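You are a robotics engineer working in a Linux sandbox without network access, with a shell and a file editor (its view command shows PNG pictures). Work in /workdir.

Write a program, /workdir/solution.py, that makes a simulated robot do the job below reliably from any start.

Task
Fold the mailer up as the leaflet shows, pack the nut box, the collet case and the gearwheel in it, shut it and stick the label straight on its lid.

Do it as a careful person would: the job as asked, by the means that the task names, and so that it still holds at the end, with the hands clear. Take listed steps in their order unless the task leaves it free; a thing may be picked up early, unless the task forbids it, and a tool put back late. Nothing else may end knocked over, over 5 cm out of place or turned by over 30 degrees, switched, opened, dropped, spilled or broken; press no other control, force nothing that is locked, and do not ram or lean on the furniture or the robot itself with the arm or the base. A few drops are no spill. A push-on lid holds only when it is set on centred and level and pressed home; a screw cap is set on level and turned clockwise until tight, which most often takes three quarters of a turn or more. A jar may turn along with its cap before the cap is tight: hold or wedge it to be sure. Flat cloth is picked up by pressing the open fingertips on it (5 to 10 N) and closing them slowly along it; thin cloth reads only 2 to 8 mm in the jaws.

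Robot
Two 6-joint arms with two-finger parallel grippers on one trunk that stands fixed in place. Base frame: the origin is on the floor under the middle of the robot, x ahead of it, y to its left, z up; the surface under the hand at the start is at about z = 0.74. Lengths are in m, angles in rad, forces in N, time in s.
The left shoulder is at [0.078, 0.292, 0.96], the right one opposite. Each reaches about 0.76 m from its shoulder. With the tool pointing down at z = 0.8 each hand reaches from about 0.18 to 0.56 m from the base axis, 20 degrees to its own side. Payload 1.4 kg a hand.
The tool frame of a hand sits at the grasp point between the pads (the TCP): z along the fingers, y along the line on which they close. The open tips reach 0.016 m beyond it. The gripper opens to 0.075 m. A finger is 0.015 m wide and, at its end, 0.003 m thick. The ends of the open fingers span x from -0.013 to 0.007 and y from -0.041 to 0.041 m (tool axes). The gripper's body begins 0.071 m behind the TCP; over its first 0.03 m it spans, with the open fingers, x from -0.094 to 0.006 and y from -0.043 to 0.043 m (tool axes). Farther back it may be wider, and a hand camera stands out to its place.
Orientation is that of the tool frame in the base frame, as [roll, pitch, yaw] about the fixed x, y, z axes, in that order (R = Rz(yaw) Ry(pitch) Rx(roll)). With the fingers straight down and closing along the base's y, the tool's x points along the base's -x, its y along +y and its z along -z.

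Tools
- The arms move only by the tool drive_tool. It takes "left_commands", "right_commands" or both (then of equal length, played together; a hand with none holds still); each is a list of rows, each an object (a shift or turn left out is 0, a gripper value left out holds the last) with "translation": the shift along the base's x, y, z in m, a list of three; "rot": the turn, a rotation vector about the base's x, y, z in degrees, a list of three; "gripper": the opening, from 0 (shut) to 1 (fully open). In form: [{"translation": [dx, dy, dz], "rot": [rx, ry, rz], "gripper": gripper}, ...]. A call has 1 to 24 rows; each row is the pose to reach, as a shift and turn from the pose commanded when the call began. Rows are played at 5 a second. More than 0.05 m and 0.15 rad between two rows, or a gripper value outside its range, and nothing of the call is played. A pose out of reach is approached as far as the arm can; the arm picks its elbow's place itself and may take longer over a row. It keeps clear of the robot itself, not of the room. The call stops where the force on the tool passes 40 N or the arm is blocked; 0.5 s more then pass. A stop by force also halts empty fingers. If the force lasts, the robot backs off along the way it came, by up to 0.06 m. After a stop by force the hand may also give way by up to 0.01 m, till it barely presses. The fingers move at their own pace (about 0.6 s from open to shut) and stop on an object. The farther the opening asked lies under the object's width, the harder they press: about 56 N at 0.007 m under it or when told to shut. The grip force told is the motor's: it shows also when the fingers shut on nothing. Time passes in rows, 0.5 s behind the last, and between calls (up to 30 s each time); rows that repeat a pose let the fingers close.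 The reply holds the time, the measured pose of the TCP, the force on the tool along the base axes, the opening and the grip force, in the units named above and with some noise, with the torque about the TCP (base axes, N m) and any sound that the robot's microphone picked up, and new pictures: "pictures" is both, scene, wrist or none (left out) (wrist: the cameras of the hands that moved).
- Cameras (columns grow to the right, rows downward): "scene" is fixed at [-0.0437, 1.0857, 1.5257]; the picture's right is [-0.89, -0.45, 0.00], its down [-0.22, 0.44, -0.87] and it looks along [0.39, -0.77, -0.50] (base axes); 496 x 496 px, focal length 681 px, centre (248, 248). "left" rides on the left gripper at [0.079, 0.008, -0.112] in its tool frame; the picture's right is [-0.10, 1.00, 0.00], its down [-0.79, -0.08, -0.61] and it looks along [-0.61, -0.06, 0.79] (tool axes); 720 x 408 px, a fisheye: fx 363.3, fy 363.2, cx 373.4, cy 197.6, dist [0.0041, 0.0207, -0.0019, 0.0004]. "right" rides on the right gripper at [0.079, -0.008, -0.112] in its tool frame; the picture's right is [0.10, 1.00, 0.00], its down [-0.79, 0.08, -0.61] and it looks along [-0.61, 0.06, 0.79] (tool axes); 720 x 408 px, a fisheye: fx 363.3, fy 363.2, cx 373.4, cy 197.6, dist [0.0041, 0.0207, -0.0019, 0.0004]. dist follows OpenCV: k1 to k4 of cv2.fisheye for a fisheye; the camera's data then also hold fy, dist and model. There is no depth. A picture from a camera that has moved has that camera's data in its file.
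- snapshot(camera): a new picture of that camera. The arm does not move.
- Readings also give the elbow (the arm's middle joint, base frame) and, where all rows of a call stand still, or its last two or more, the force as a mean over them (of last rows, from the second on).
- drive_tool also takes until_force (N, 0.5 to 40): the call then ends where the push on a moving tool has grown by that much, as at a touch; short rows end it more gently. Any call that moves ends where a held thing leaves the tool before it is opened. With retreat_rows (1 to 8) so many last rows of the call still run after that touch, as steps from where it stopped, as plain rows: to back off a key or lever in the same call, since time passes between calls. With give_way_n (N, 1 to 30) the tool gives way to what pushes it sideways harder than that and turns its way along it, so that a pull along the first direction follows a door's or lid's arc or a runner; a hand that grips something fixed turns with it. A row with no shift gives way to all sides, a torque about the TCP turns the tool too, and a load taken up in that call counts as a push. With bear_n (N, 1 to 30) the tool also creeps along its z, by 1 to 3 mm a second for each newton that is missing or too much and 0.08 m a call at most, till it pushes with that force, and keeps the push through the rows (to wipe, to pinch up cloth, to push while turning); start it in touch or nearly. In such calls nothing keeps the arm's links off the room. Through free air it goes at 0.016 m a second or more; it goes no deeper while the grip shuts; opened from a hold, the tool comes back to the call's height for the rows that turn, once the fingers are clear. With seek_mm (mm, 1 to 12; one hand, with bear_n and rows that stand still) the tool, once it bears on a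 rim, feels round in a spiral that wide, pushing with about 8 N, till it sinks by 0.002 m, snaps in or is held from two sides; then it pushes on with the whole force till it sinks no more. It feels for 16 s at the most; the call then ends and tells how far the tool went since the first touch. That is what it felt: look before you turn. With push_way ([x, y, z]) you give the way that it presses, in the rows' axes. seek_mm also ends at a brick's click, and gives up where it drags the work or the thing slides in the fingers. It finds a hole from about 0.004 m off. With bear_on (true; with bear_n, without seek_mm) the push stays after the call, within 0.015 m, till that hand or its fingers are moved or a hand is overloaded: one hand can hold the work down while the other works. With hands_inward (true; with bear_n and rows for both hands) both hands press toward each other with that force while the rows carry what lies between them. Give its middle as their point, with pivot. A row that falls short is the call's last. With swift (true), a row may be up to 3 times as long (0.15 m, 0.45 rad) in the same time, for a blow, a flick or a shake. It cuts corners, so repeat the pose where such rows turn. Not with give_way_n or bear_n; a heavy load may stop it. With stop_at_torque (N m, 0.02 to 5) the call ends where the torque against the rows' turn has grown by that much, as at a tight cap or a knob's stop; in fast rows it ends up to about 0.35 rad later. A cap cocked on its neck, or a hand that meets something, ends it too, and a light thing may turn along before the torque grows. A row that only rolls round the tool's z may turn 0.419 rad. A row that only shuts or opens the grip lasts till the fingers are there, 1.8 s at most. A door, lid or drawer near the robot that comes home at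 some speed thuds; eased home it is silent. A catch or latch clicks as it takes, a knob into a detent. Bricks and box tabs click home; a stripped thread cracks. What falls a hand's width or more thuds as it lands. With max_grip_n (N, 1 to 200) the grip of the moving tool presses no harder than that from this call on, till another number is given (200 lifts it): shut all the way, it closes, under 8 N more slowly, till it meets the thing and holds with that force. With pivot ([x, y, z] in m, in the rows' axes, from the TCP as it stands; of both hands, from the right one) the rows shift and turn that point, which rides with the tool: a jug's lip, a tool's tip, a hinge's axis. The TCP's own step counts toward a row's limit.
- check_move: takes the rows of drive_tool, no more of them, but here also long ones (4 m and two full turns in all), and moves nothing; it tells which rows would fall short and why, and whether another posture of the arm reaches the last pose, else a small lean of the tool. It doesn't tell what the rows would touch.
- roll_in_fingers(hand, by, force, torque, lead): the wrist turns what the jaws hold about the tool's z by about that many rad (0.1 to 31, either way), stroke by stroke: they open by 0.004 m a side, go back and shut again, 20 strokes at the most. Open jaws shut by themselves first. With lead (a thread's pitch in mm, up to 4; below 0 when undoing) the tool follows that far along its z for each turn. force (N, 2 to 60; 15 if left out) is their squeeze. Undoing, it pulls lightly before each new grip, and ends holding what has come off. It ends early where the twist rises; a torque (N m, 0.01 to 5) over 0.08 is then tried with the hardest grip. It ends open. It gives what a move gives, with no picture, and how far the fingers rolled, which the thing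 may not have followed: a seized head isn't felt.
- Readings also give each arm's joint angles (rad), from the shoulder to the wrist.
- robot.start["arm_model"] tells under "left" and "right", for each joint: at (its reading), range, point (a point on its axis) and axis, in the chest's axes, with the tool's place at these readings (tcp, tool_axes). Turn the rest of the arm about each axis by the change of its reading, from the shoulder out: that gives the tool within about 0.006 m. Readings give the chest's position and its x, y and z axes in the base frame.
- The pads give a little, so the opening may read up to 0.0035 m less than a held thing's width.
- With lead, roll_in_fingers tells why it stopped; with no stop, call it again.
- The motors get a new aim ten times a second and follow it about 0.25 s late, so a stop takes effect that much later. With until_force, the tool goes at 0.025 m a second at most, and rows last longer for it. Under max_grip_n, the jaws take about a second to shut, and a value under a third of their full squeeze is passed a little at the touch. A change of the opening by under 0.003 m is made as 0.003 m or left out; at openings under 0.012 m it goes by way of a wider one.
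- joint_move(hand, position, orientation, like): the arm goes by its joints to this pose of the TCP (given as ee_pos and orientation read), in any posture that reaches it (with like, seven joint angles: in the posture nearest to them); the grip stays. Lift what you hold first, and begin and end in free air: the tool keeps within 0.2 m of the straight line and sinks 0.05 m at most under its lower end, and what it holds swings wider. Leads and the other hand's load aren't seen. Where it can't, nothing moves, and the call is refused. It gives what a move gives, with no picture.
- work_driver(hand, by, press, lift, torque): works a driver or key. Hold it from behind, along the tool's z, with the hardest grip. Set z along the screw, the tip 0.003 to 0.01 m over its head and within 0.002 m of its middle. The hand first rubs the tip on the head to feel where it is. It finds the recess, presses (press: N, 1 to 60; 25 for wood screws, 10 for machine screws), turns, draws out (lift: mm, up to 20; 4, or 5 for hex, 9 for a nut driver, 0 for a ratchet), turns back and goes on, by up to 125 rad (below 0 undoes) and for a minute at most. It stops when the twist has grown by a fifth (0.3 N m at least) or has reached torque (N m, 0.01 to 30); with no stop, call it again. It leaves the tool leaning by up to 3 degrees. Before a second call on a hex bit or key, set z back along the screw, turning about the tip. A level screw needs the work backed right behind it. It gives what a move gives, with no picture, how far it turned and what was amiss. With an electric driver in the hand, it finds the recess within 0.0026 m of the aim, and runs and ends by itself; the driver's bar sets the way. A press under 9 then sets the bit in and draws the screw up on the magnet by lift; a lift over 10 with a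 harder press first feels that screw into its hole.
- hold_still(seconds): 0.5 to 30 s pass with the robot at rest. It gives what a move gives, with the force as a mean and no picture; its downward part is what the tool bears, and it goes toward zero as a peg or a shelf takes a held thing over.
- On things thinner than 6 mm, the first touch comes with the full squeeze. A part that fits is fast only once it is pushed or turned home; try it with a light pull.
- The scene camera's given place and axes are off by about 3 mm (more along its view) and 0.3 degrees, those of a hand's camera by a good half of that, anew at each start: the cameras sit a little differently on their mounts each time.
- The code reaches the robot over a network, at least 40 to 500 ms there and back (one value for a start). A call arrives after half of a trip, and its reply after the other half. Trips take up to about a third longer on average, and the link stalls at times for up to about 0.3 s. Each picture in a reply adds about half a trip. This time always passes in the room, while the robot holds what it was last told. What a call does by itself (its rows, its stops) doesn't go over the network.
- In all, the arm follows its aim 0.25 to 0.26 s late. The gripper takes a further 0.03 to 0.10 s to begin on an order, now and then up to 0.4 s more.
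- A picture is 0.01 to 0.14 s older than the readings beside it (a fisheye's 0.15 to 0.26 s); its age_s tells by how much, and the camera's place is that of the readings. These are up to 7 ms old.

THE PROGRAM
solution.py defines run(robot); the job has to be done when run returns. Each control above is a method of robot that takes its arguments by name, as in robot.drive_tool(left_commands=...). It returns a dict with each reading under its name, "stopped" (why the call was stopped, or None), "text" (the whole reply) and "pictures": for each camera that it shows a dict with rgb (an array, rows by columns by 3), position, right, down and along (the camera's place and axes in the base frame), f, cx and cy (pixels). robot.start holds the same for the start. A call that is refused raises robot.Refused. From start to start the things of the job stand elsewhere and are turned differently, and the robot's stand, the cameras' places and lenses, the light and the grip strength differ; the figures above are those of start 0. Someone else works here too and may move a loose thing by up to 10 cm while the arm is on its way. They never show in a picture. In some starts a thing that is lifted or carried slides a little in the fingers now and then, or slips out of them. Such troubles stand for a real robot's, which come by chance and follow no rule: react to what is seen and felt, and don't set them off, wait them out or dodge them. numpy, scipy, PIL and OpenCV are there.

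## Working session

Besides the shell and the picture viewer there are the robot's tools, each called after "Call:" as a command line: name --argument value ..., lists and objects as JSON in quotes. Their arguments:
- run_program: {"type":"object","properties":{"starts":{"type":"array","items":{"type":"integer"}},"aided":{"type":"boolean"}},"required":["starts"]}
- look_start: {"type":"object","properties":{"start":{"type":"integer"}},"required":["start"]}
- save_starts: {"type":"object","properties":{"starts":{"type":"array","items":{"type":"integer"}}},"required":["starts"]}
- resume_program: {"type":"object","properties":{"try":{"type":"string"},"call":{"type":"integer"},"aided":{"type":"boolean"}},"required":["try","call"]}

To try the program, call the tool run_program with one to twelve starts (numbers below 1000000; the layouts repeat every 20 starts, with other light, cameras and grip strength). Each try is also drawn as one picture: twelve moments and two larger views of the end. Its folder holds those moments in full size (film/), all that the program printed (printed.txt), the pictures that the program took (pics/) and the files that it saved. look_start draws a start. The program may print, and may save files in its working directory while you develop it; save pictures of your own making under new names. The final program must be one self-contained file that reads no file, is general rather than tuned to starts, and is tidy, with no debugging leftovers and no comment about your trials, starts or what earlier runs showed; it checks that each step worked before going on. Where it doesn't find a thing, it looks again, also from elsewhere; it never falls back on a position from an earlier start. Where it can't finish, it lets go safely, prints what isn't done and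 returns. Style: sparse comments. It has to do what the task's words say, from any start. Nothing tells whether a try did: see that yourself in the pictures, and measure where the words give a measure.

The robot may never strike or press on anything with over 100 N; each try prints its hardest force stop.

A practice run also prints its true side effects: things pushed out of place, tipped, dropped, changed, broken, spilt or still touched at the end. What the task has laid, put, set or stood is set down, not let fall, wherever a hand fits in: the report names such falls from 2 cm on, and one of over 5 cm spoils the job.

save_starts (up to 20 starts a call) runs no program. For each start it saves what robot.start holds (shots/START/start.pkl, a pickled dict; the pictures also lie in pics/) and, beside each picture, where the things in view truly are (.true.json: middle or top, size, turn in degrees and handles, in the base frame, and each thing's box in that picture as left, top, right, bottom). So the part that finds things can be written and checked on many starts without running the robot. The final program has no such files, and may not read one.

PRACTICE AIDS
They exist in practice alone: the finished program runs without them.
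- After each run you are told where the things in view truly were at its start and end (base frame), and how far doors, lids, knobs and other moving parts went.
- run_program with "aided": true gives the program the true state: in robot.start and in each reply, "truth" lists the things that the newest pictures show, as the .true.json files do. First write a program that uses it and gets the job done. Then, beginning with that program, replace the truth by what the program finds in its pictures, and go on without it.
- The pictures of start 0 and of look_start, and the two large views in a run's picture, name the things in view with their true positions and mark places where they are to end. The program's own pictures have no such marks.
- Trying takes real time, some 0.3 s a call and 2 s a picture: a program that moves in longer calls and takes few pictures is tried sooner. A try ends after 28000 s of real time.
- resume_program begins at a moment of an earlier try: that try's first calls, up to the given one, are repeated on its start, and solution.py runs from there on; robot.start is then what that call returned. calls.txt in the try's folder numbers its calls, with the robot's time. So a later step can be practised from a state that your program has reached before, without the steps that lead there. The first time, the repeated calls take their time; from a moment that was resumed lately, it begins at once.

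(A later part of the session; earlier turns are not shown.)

```bash
cd /workdir/dev
cat clear.py tools.py; ls ../runs/080_start9/pics | tail -4
```

```text
from scipy.spatial import ConvexHull
import itertools
def _box(x,y,z): return np.array(list(itertools.product(x,y,z)),float)
def _cyl(c,r,z): return np.array([(c+r*math.cos(a),r*math.sin(a),k) for a in np.arange(8)*math.pi/4+math.pi/8 for k in z])
class Cvx:
    def __init__(s,name,V,step=0.007):
        s.name=name; s.V=np.array(V)/1e3; H=ConvexHull(s.V); s.E=np.unique(np.round(H.equations,6),axis=0); P=[]
        for t in H.simplices:
            a,b,c=s.V[t]; n=int(max(np.linalg.norm(a-b),np.linalg.norm(a-c),np.linalg.norm(b-c))/step)+1
            P+=[a+(b-a)*i/n+(c-a)*j/n for i in range(n+1) for j in range(n+1-i)]
        P=np.array(P); s.P=P[np.unique(np.round(P/step*1.5),axis=0,return_index=True)[1]]; s.P=np.r_[s.P,s.V]
    def d(s,P): return (P@s.E[:,:3].T+s.E[:,3]).max(1)
def _fing(sg):
    sec=lambda z,x,t:[(a,sg*b,z) for a in(x,4) for b in(0,t)]
    return [Cvx('tip',sec(16,-9,3)+sec(0,-22,6),0.004),Cvx('fing',sec(0,-22,6)+sec(-20,-42,10),0.005),Cvx('fing2',sec(-20,-42,10)+sec(-44,-75,17)),Cvx('root',_box((-97,5),(0,sg*29),(-62,-44)))]
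FING={sg:_fing(sg) for sg in(1,-1)}
BODY=[Cvx('rail',_box((-94,8),(-44,44),(-84,-58))),Cvx('motor',np.r_[_cyl(-44,33,(-84,-175)),_box((-94,-75),(-15,15),(-84,-108))],0.01),Cvx('stalk',_box((-15,80),(-12,12),(-135,-118)),0.01),Cvx('cam',_box((66,100),(-22,22),(-136,-102))),Cvx('wrist',_box((-84,-4),(-45,45),(-275,-175)),0.015)]
def pieces(T,op): return [(c,T@pose([0,sg*op/2,0])) for sg in(1,-1) for c in FING[sg]]+[(c,T) for c in BODY]
def cloud(pc): return np.concatenate([apply(T,c.P) for c,T in pc])
def dist(pc,P,skip=()):
    best=(9,None,0)
    for c,T in pc:
        if c.name in skip: continue
        d=c.d(apply(inv(T),P)); i=d.argmin()
        if d[i]<best[0]: best=(d[i],c.name,i)
    return best
def _grid(poly):
    g=np.array(list(itertools.product(np.arange(-0.3,0.3,0.006),repeat=2)),np.float32); pl=poly[:,:2].astype(np.float32)
    lo,hi=pl.min(0),pl.max(0); g=g[((g>=lo)&(g<=hi)).all(1)]
    g=[p for p in g if cv2.pointPolygonTest(pl,(float(p[0]),float(p[1])),False)>0]
    for a,b in zip(pl,np.roll(pl,1,0)): g+=list(np.linspace(a,b,int(np.linalg.norm(a-b)/0.004)+2))
    return np.c_[np.array(g),np.full(len(g),0.0015)]
GRID={k:_grid(v[3]) for k,v in PANELS.items()}
def envs(lx,ly):
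    X,Y=lx*1e3,ly*1e3
    return [Cvx('table',_box((X-320,X+200),(-900,900),(700,740)),1),Cvx('slab',_box((-200,168),(-470,470),(600,848)),1),
      Cvx('label',_box((X-43,X+43),(Y-30,Y+30),(800,808)),1),Cvx('post',_box((X+5,X+50),(Y-32,Y+32),(740,806)),1),Cvx('disp',np.r_[_box((X+65,X+148),(Y-42,Y+42),(740,800)),_box((X+85,X+125),(Y-35,Y+35),(740,822))],1),
      Cvx('leaflet',[(X-25,Y+y,740) for y in(365,785)]+[(X+168,Y+y,z) for y in(365,785) for z in(740,1005)]+[(X+110,Y+y,1005) for y in(365,785)],1)]
def margin(ch,T,q):
    q,e=ch.ik(T,q,80)
    m=np.minimum(q-ch.lim[:,0],ch.lim[:,1]-q)*[1,1,1,1,1,1]; pass
    return (m.min() if e<5e-4 else -e*10),int(m.argmin()),q
def draw(items,name='a.png',c=(0.35,0,0.82),sc=1100,W=470):
    out=[]
    for ax in([[0,-1,0],[-1,0,0]],[[0,-1,0],[0,0,-1]],[[1,0,0],[0,0,-1]]):
        im=np.full((W,W,3),255,np.uint8); px=lambda P:np.int32((np.asarray(P)-c)@np.array(ax).T*sc+W/2)
        for P,col,hull in items:
            u=px(P); cv2.polylines(im,[cv2.convexHull(u) if hull else u],True,col,1,cv2.LINE_AA)
        out.append(im)
    return np.hstack(out)
def scene_items(F,folds,hands,env=[]):
    T=frames(F,folds); it=[(apply(T[k],v[3]),(190,120,30),0) for k,v in PANELS.items()]+[(c.V,(0,150,0),1) for c in env]
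    for h,(G,op) in hands.items(): it+=[(apply(T,c.V),(200,0,0) if h=='left' else (0,0,200),1) for c,T in pieces(G,op)]
    return it
def report(F,folds,hands,env,skip=('tip',),Q={}):
    T=frames(F,folds); names=np.concatenate([[k]*len(g) for k,g in GRID.items()]); B=np.concatenate([apply(T[k],g) for k,g in GRID.items()])
    pc={h:pieces(*v) for h,v in hands.items()}; o={}
    for h in pc:
        d,n,i=dist(pc[h],B,skip); o[h[0]+'box']=(d*1e3-1.5,f'{n}-{names[i]}')
        P=cloud([c for c in pc[h] if c[0].name not in('tip','fing')]); d,n,i=dist([(c,np.eye(4)) for c in env],P); o[h[0]+'env']=(d*1e3,n)
        m,j,q=margin(CH[h],hands[h][0],Q.get(h,CH[h].q0)); o[h[0]+'ik']=(math.degrees(m),f'j{j+1}')
    if len(pc)==2:
        d,n,i=dist(pc['left'],cloud(pc['right'])); o['hh']=(d*1e3,n)
    return o
def show(o): return ' '.join(f'{k} {v[0]:.0f}({v[1]})' for k,v in o.items())
import json,pickle,glob,sys
exec(open('/workdir/dev/kin.py').read()); exec(open('/workdir/dev/cam.py').read())
np.set_printoptions(suppress=True,precision=4,linewidth=200)
def load(f):
    p=json.load(open(f[:-4]+'.json')); p['rgb']=cv2.imread(f)[...,::-1].copy(); return p
def save(n,im): cv2.imwrite('/workdir/v/'+n,np.ascontiguousarray(im[...,::-1]))
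S0=pickle.load(open('/workdir/shots/0/start.pkl','rb'))
CH={h:Chain(S0['arm_model'][h],np.array(S0['chest position'])) for h in('left','right')}
exec(open('/workdir/dev/box.py').read()); exec(open('/workdir/dev/clear.py').read())
TIP=np.array([-0.003,0,0.016])
def aim(tip,yaw=0,pitch=0,roll=0,spin=0,off=TIP):
    R=rz(yaw)@ry(-pitch)@rx(roll)@rz(spin)@DOWN
    return pose(np.asarray(tip,float)-R@off+[0,0,0.009*abs(R[2,0])+0.002*abs(R[2,1])],R)
452_left.json
452_left.png
455_left.json
455_left.png
```

View /workdir/runs/080_start9/film/11_625s.png

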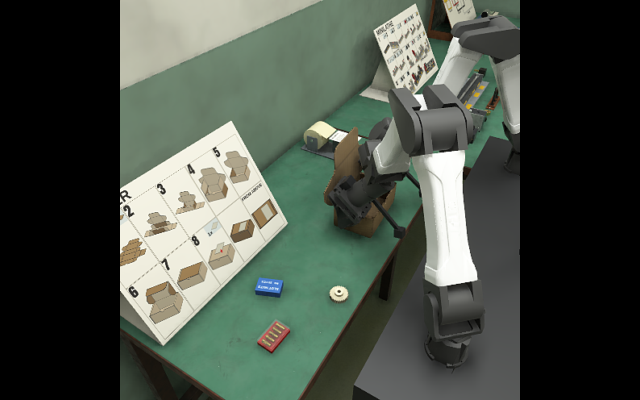

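```bash
cd /workdir; ls dev runs | head -150
```

```text
dev:
an1.py
an10.py
an11.py
an12.py
an13.py
an14.py
an15.py
an16.py
an17.py
an2.py
an3.py
an4.py
an5.py
an6.py
an7.py
an8.py
an9.py
arm.py
base0.py
base1.py
box.py
cam.py
clear.py
cp.py
e1.py
e10.py
e11.py
e12.py
e13.py
e14.py
e15.py
e16.py
e17.py
e2.py
e3.py
e4.py
e5.py
e6.py
e7.py
e8.py
e9.py
flat.py
kin.py
lay.py
m.py
mk
ops.py
ops2.py
ops3.py
ops4.py
ops_old.py
pr
srch.py
tools.py

runs:
002_start0
003_start0
003_start9
004_start9
005_start9
006_start9
007_start9
008_start4
008_start9
009_start9
010_start9
011_start9
012_start9
013_start9
014_start9
015_start9
016_start9
017_start9
018_start9
019_start9
020_start9
021_start9
022_start9
023_start9
024_start9
025_start9
026_start9
027_start9
028_start9
029_start0
029_start13
029_start17
029_start5
030_start17
031_start9
032_start9
033_start9
034_start9
035_start9
036_start9
037_start9
038_start9
039_start9
040_start9
041_start9
042_start9
043_start9
044_start9
045_start9
046_start9
047_start9
048_start9
049_start9
050_start9
051_start9
052_start9
053_start9
054_start9
055_start9
056_start9
057_start9
058_start9
059_start9
060_start9
061_start9
062_start9
063_start9
064_start9
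065_start9
066_start9
067_start9
068_start9
069_start9
070_start9
071_start9
072_start9
073_start9
074_start9
075_start9
076_start9
077_start9
078_start9
079_start9
080_start9
```

```bash
cd /workdir/dev; cat kin.py box.py base1.py
```

```text
import numpy as np, cv2, math
from scipy.spatial.transform import Rotation as Rot

def rotv(v): return Rot.from_rotvec(np.asarray(v,float)).as_matrix()
def logr(R): return Rot.from_matrix(R).as_rotvec()
def rx(a): return rotv([math.radians(a),0,0])
def ry(a): return rotv([0,math.radians(a),0])
def rz(a): return rotv([0,0,math.radians(a)])
def pose(p,R=None):
    T=np.eye(4); T[:3,3]=p
    if R is not None: T[:3,:3]=R
    return T
def inv(T): return pose(-T[:3,:3].T@T[:3,3],T[:3,:3].T)
DOWN=np.diag([-1.,1.,-1.])
J=[0,1,3,4,5,6]
class Chain:
    def __init__(s,m,chest):
        s.q0=np.array(m['at'])[J]; s.lim=np.array(m['range'])[J]
        s.pt=np.array(m['point'])[J]+chest; s.ax=np.array(m['axis'])[J]
        s.ax/=np.linalg.norm(s.ax,axis=1)[:,None]
        s.T0=pose(np.array(m['tcp'])+chest,Rot.from_matrix(np.array(m['tool_axes']).T).as_matrix())
    def fk(s,q,full=False):
        T=np.eye(4); P=[];A=[]
        for i in range(6):
            P.append(T[:3,:3]@s.pt[i]+T[:3,3]); A.append(T[:3,:3]@s.ax[i])
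            R=cv2.Rodrigues(s.ax[i]*(q[i]-s.q0[i]))[0]
            T=T@pose(s.pt[i]-R@s.pt[i],R)
        T=T@s.T0
        return (T,np.array(P),np.array(A)) if full else T
    def jac(s,q):
        T,P,A=s.fk(q,True)
        return T,np.vstack([np.cross(A,T[:3,3]-P).T,A.T])
    def ik(s,G,q,n=40):
        q=np.array(q,float)
        for _ in range(n):
            T,Jm=s.jac(q)
            e=np.r_[G[:3,3]-T[:3,3],0.2*cv2.Rodrigues(G[:3,:3]@T[:3,:3].T)[0].ravel()]
            if np.linalg.norm(e)<1e-5: break
            Jm[3:]*=0.2
            dq=np.linalg.solve(Jm.T@Jm+1e-5*np.eye(6),Jm.T@e)
            q=np.clip(q+dq/max(1,np.abs(dq).max()/0.4),s.lim[:,0],s.lim[:,1])
        return q,np.linalg.norm(e)
CARD=3.0
def _panels():
    def full(h): return h+[(x,-y) for x,y in h[::-1] if y]
    notch=[(-116.5+10*math.cos(a),10*math.sin(a)) for a in np.radians([0,30,60,90])]
    P={'base':(None,(0,0),(1,0),full([(-51.5,83.2),(51.5,83.2)])),
       'front':('base',(-51.5,0),(-1,0),full(notch+[(-116.5,80),(-51.5,80)])),
       'back':('base',(51.5,0),(1,0),full([(51.5,80),(116.5,80)])),
       'lid':('back',(116.5,0),(1,0),full([(116.5,72.5),(215.5,72.5)])),
       'flap':('lid',(215.5,0),(1,0),full([(215.5,68),(258,68),(266,65),(272,59),(275,50)]))}
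    ear=[(54.5,80),(54.5,125),(57,128),(99,128),(112,105),(114.5,80)]
    for n,s in(('L',1),('R',-1)):
        for name,parent,y,poly in(
            ('front ear','front',80,[(-x,y) for x,y in ear]),('back ear','back',80,ear),
            ('outer','base',83.2,[(-53,83.2),(-53,148.3),(53,148.3),(53,83.2)]),
            ('top','outer'+n,148.3,[(-49,148.3),(-49,155.1),(49,155.1),(49,148.3)]),
            ('inner','top'+n,155.1,[(-49,155.1),(-46.5,218.1),(-9,218.1),(-9,221),(9,221),(9,218.1),(46.5,218.1),(49,155.1)]),
            ('wing','lid',72.5,[(118.5,72.5),(121,83),(128,97),(141,113),(157,125),(165,128),(190,128),(209,72.5)])):
            P[name+n]=(parent,(0,s*y),(0,s),[(x,s*y) for x,y in poly])
    return {k:(p,np.r_[h,CARD/2]/1e3,np.array([d[1],-d[0],0.]),np.c_[np.array(poly,float),np.full(len(poly),CARD/2)]/1e3) for k,(p,h,d,poly) in P.items()}
PANELS=_panels()
def frames(F,folds):
    T={}
    for k,(parent,h,ax,_) in PANELS.items():
        if parent is None: T[k]=F; continue
        a=folds.get(k,0)
        if a:
            R=cv2.Rodrigues(ax*math.radians(a))[0]; T[k]=T[parent]@pose(h-R@h,R)
        else: T[k]=T[parent]
    return T
def apply(T,P): return np.asarray(P,float)@T[:3,:3].T+T[:3,3]
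import json,pickle,time,re
from scipy.optimize import least_squares
np.set_printoptions(suppress=True,precision=4,linewidth=200)
KP=np.array([80,80,80,10,10,10.])
TIP=np.array([-0.003,0,0.016])
HANDS=('left','right')
def aim(tip,yaw=0,pitch=0,roll=0,spin=0,off=TIP):
    R=rz(yaw)@ry(-pitch)@rx(roll)@rz(spin)@DOWN
    return pose(np.asarray(tip,float)-R@off+[0,0,0.009*abs(R[2,0])+0.002*abs(R[2,1])],R)
def lerp(A,B,u): return pose(A[:3,3]+(B[:3,3]-A[:3,3])*u,rotv(logr(B[:3,:3]@A[:3,:3].T)*u)@A[:3,:3])
def steps(A,B,step,turn): return max(1,math.ceil(max(np.linalg.norm(B[:3,3]-A[:3,3])/step,np.linalg.norm(logr(B[:3,:3]@A[:3,:3].T))/turn)-1e-6))
class Bot:
    def __init__(s,robot):
        s.r=robot; s.last=robot.start
        s.ch={h:Chain(ARM[h],np.array([0,0,0.96])) for h in HANDS}
        s.cmd={h:s.read(h) for h in HANDS}
        s.dq={h:np.zeros(6) for h in HANDS}; s.mount={h:np.eye(4) for h in HANDS}
        s.goal=dict(s.cmd); s.f={h:np.zeros(3) for h in HANDS}; s.at={h:TIP for h in HANDS}; s.twist={h:np.zeros(3) for h in HANDS}; s.heard=[]; s.log=[]; s.n=0; s.calls=[]
    def q(s,h,r=None): return np.array((r or s.last)[h+'_joint angles'])[J]
    def read(s,h,r=None):
        r=r or s.last
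        return pose(r[h+'_ee_pos'],Rot.from_euler('xyz',r[h+'_orientation']).as_matrix())
    def true(s,h,r=None):
        q=s.q(h,r); return s.ch[h].fk(q+s.dq[h])@inv(s.ch[h].fk(q))@s.read(h,r)
    def tip(s,h): T=s.true(h); return T[:3,3]+T[:3,:3]@TIP-[0,0,0.009*abs(T[2,0])+0.002*abs(T[2,1])]
    def cam(s,h,r):
        if h=='scene': return cam_pose(r['pictures'][h])
        return s.true(h,r)@inv(s.read(h,r))@cam_pose(r['pictures'][h])@s.mount[h]
    def tocmd(s,h,G,q,f):
        q,e=s.ch[h].ik(G,q)
        if e>8e-3: raise RuntimeError(f'unreachable {h} {G[:3,3]} {e:.3f} {q}')
        if e>2e-3: print('  marginal',h,G[:3,3],round(e,4))
        T,Jm=s.ch[h].jac(q)
        bend=Jm.T@np.r_[f,np.cross(T[:3,:3]@s.at[h],f)+s.twist[h]]/KP
        return s.ch[h].fk(q-s.dq[h]+bend)@inv(T)@G,q
    def go(s,left=None,right=None,gl=None,gr=None,step=0.03,turn=0.12,hold=0,**kw):
        G={'left':left,'right':right}; g={'left':gl,'right':gr}
        hs=[h for h in G if G[h] is not None or g[h] is not None]
        W={h:[s.goal[h]]+([s.goal[h]] if G[h] is None else G[h] if isinstance(G[h],list) else [G[h]]) for h in hs}
        m=max(len(w) for w in W.values()); P={h:[] for h in hs}
        for h in hs: W[h]+=[W[h][-1]]*(m-len(W[h]))
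        for i in range(m-1):
            n=max(1,max(int(math.ceil(max(np.linalg.norm(W[h][i+1][:3,3]-W[h][i][:3,3])/step,np.linalg.norm(logr(W[h][i+1][:3,:3]@W[h][i][:3,:3].T))/turn)-1e-6)) for h in hs))
            for h in hs: P[h]+=[lerp(W[h][i],W[h][i+1],k/n) for k in range(1,n+1)]
        for h in hs: P[h]+=[P[h][-1]]*hold
        return s.path(P,g,**kw)
    def path(s,P,g={},pictures=None,fl=None,fr=None,ramp=None,**kw):
        n=len(next(iter(P.values()))); f0=dict(s.f); f1={h:s.f[h] if f is None else np.array(f,float) for h,f in zip(HANDS,(fl,fr))}; ramp=ramp or n
        rows=[]; q={h:s.q(h) for h in P}; prev=dict(s.cmd)
        for k in range(n):
            T={}
            for h in P:
                s.f[h]=f1[h][min(k,len(f1[h])-1)] if f1[h].ndim==2 else f0[h]+(f1[h]-f0[h])*min(1,(k+1)/ramp)
                T[h],q[h]=s.tocmd(h,P[h][k],q[h],s.f[h]); s.goal[h]=P[h][k]
            m=max(steps(prev[h],T[h],0.045,0.14) for h in P)
            rows+=[{h:(lerp(prev[h],T[h],i/m),None if g.get(h) is None else float(g[h] if np.isscalar(g[h]) else g[h][min(k,len(g[h])-1)])) for h in P} for i in range(1,m+1)]; prev=T
        tries=0
        while rows:
            a={}; part=rows[:24]; hs=list(part[0])
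            for h in hs:
                A=s.cmd[h]; a[h+'_commands']=[]
                for r in part:
                    T,o=r[h]; row={'translation':(T[:3,3]-A[:3,3]).tolist(),'rot':np.degrees(logr(T[:3,:3]@A[:3,:3].T)).tolist()}
                    if o is not None: row['gripper']=o
                    a[h+'_commands'].append(row)
                s.cmd[h]=T
            if pictures and len(rows)<=24: a['pictures']=pictures
            s.last=s.r.drive_tool(**a,**kw); s.n+=1; why=s.last['stopped']
            extra=[l for l in s.last['text'].split('\n') if l.split(':')[0] not in s.r.start and 'mean force' not in l and 'allow a turn' not in l and 'stops so far' not in l]
            s.calls.append((a,kw,{k:v for k,v in s.last.items() if k!='pictures'},dict(s.cmd)))
            s.heard+=[l for l in extra if l.startswith('heard')]
            if extra: print('  TEXT',s.n,[e[:130] for e in extra])
            short=[h for h in hs if any(l.startswith(h+' hand') and np.allclose(part[int(re.findall(r'\d+',l.split('(')[0])[-1])-1][h][0],s.cmd[h],atol=1e-3) for l in extra)]
            if why and 'left the tool' in why and tries<4:
                tries+=1; rows=rows[int(re.findall(r'\d+',why)[0])-1:]; idle={h:(s.cmd[h],None) for h in HANDS}
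                s.cmd={h:s.read(h) for h in HANDS}; rows=[dict(idle,**r) for r in rows]
                m=max(steps(s.cmd[h],rows[0][h][0],0.02,0.07) for h in HANDS)
                rows=[{h:(lerp(s.cmd[h],rows[0][h][0],i/m),rows[0][h][1]) for h in HANDS} for i in range(1,m)]+rows
                continue
            if why or short:
                for h in(HANDS if why else short): s.cmd[h]=s.read(h); s.goal[h]=s.true(h); s.f[h]=np.zeros(3)
                break
            rows=rows[24:]
        if pictures: s.keep(s.last)
        return s.last
    def sync(s,h):
        T=s.cmd[h]; s.last=s.r.joint_move(hand=h,position=T[:3,3].tolist(),orientation=Rot.from_matrix(T[:3,:3]).as_euler('xyz').tolist(),like=s.last[h+'_joint angles']); s.n+=1
    def push(s,h):
        q=s.ch[h].ik(s.read(h),s.q(h))[0]; tau=KP*(s.ch[h].ik(s.cmd[h],q)[0]-q); T,Jm=s.ch[h].jac(q)
        A=(Jm[:3]+np.cross(Jm[3:].T,T[:3,:3]@s.at[h]).T).T; w=1/np.array([.3,.3,.3,.06,.06,.06])
        return np.linalg.lstsq(A*w[:,None],tau*w,rcond=None)[0]
    def keep(s,r):
        s.log.append({'truth':r.get('truth'),'T':{h:s.true(h) for h in HANDS},'pics':{c:dict(p,C=s.cam(c,r)) for c,p in r['pictures'].items()},'r':{k:v for k,v in r.items() if k!='pictures'}})
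    def snap(s,c):
        r=s.r.snapshot(camera=c); s.n+=1; s.last=dict(s.last,**r); s.keep(s.last); return s.last
    def state(s):
        return dict(cmd=s.cmd,dq=s.dq,mount=s.mount,goal=s.goal,f=s.f,twist=s.twist,n=s.n)
    def tell(s,tag,h=None,F=np.eye(4),cam=None):
        if cam: s.snap(cam)
        o=f'{tag} n={s.n}'
        for k in([h] if h else []):
            o+=f" tip {np.round(1e3*(inv(F)@np.r_[s.tip(k),1])[:3],1)} lag {np.round(1e3*F[:3,:3].T@(s.goal[k][:3,3]-s.true(k)[:3,3]),1)} F {np.round(F[:3,:3].T@s.push(k),1)} op {s.last[k+'_opening']*1e3:.1f} g {s.last[k+'_gripper_force']} rot {np.round(np.degrees(F[:3,:3].T@logr(s.true(k)[:3,:3]@s.goal[k][:3,:3].T)),1)}"
        if cam:
            for t in s.last.get('truth',[]):
                if t['name']=='mailer': o+=f" | M {t['centre']} {t['yaw']} {t['tilt']}"
                if 'now' in t and abs(t['now'])>0.5: o+=f" | {''.join(w[0] for w in t['name'].split()[1:])} {t['now']:.0f}"
        print(o)
def true_frame(truth):
    m=[t for t in truth if t['name']=='mailer'][0]
    return pose([m['centre'][0],m['centre'][1],0.74],rz(m['yaw']+90))
def calibrate(b,F):
    c=F[:3,3]; D={h:[] for h in HANDS}; F2=F@pose([0,0,0.0025])
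    for h,o,sg in(('left','right',1),('right','left',-1)):
        b.go(**{o:pose([0.27,-sg*0.38,0.97],DOWN)})
        for dx,dy,z,yaw,p in[(-0.08,0.03,0.87,0,0),(-0.09,0.0,0.79,-30,20),(0,0.06,0.80,-80,15),(-0.03,0.12,0.84,-20,0)]:
            r=b.go(**{h:aim([c[0]+dx,c[1]+sg*dy,z],sg*yaw,p)},hold=2,pictures='wrist'); p=r['pictures'][h]
            C,res,ok,uv,Hs=fit_flat(p,cam_pose(p),F2); D[h].append((b.q(h),b.read(h),inv(b.read(h))@cam_pose(p),C))
        b.go(**{h:aim([c[0]-0.03,c[1]+sg*0.15,0.9])})
    def res(x):
        o=[x[24:26]/0.001,x[26:]/0.006]; E=F@pose([x[24],x[25],0],rotv([0,0,x[26]]))@inv(F)
        for i,h in enumerate(HANDS):
            y=x[12*i:12*i+12]; o+=[y[:6]/0.03,y[6:9]/0.0012,y[9:]/0.002]
            for q,T,M,C in D[h]:
                Tt=b.ch[h].fk(q+y[:6])@inv(b.ch[h].fk(q))@T; Tm=E@C@inv(M@pose(y[6:9],rotv(y[9:])))
                o+=[(Tm[:3,3]-Tt[:3,3])*1e3,np.degrees(logr(Tm[:3,:3]@Tt[:3,:3].T))*4]
        return np.concatenate(o)
    f=least_squares(res,np.zeros(27),x_scale=1e-2); x=f.x; print('cal cost',f.cost,x[24:])
    for i,h in enumerate(HANDS):
        y=x[12*i:12*i+12]; b.dq[h]=y[:6]; b.mount[h]=pose(y[6:9],rotv(y[9:])); b.goal[h]=b.true(h)
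    return F@pose([x[24],x[25],0],rotv([0,0,x[26]]))
def dump(b,name='log.pkl',**kw): pickle.dump(dict(log=b.log,calls=b.calls,state=b.state(),**kw),open(name,'wb'))

def restore(b,st):
    for k in set(st)&{'cmd','dq','mount','goal','f','twist'}: setattr(b,k,{h:np.array(st[k][h]) for h in HANDS})
    b.n=st['n']
def checkpoint(b,name,**kw):
    pickle.dump(dict(b.state(),**kw),open(f'cp_{name}.pkl','wb')); print('CHECKPOINT',name,b.n)
```

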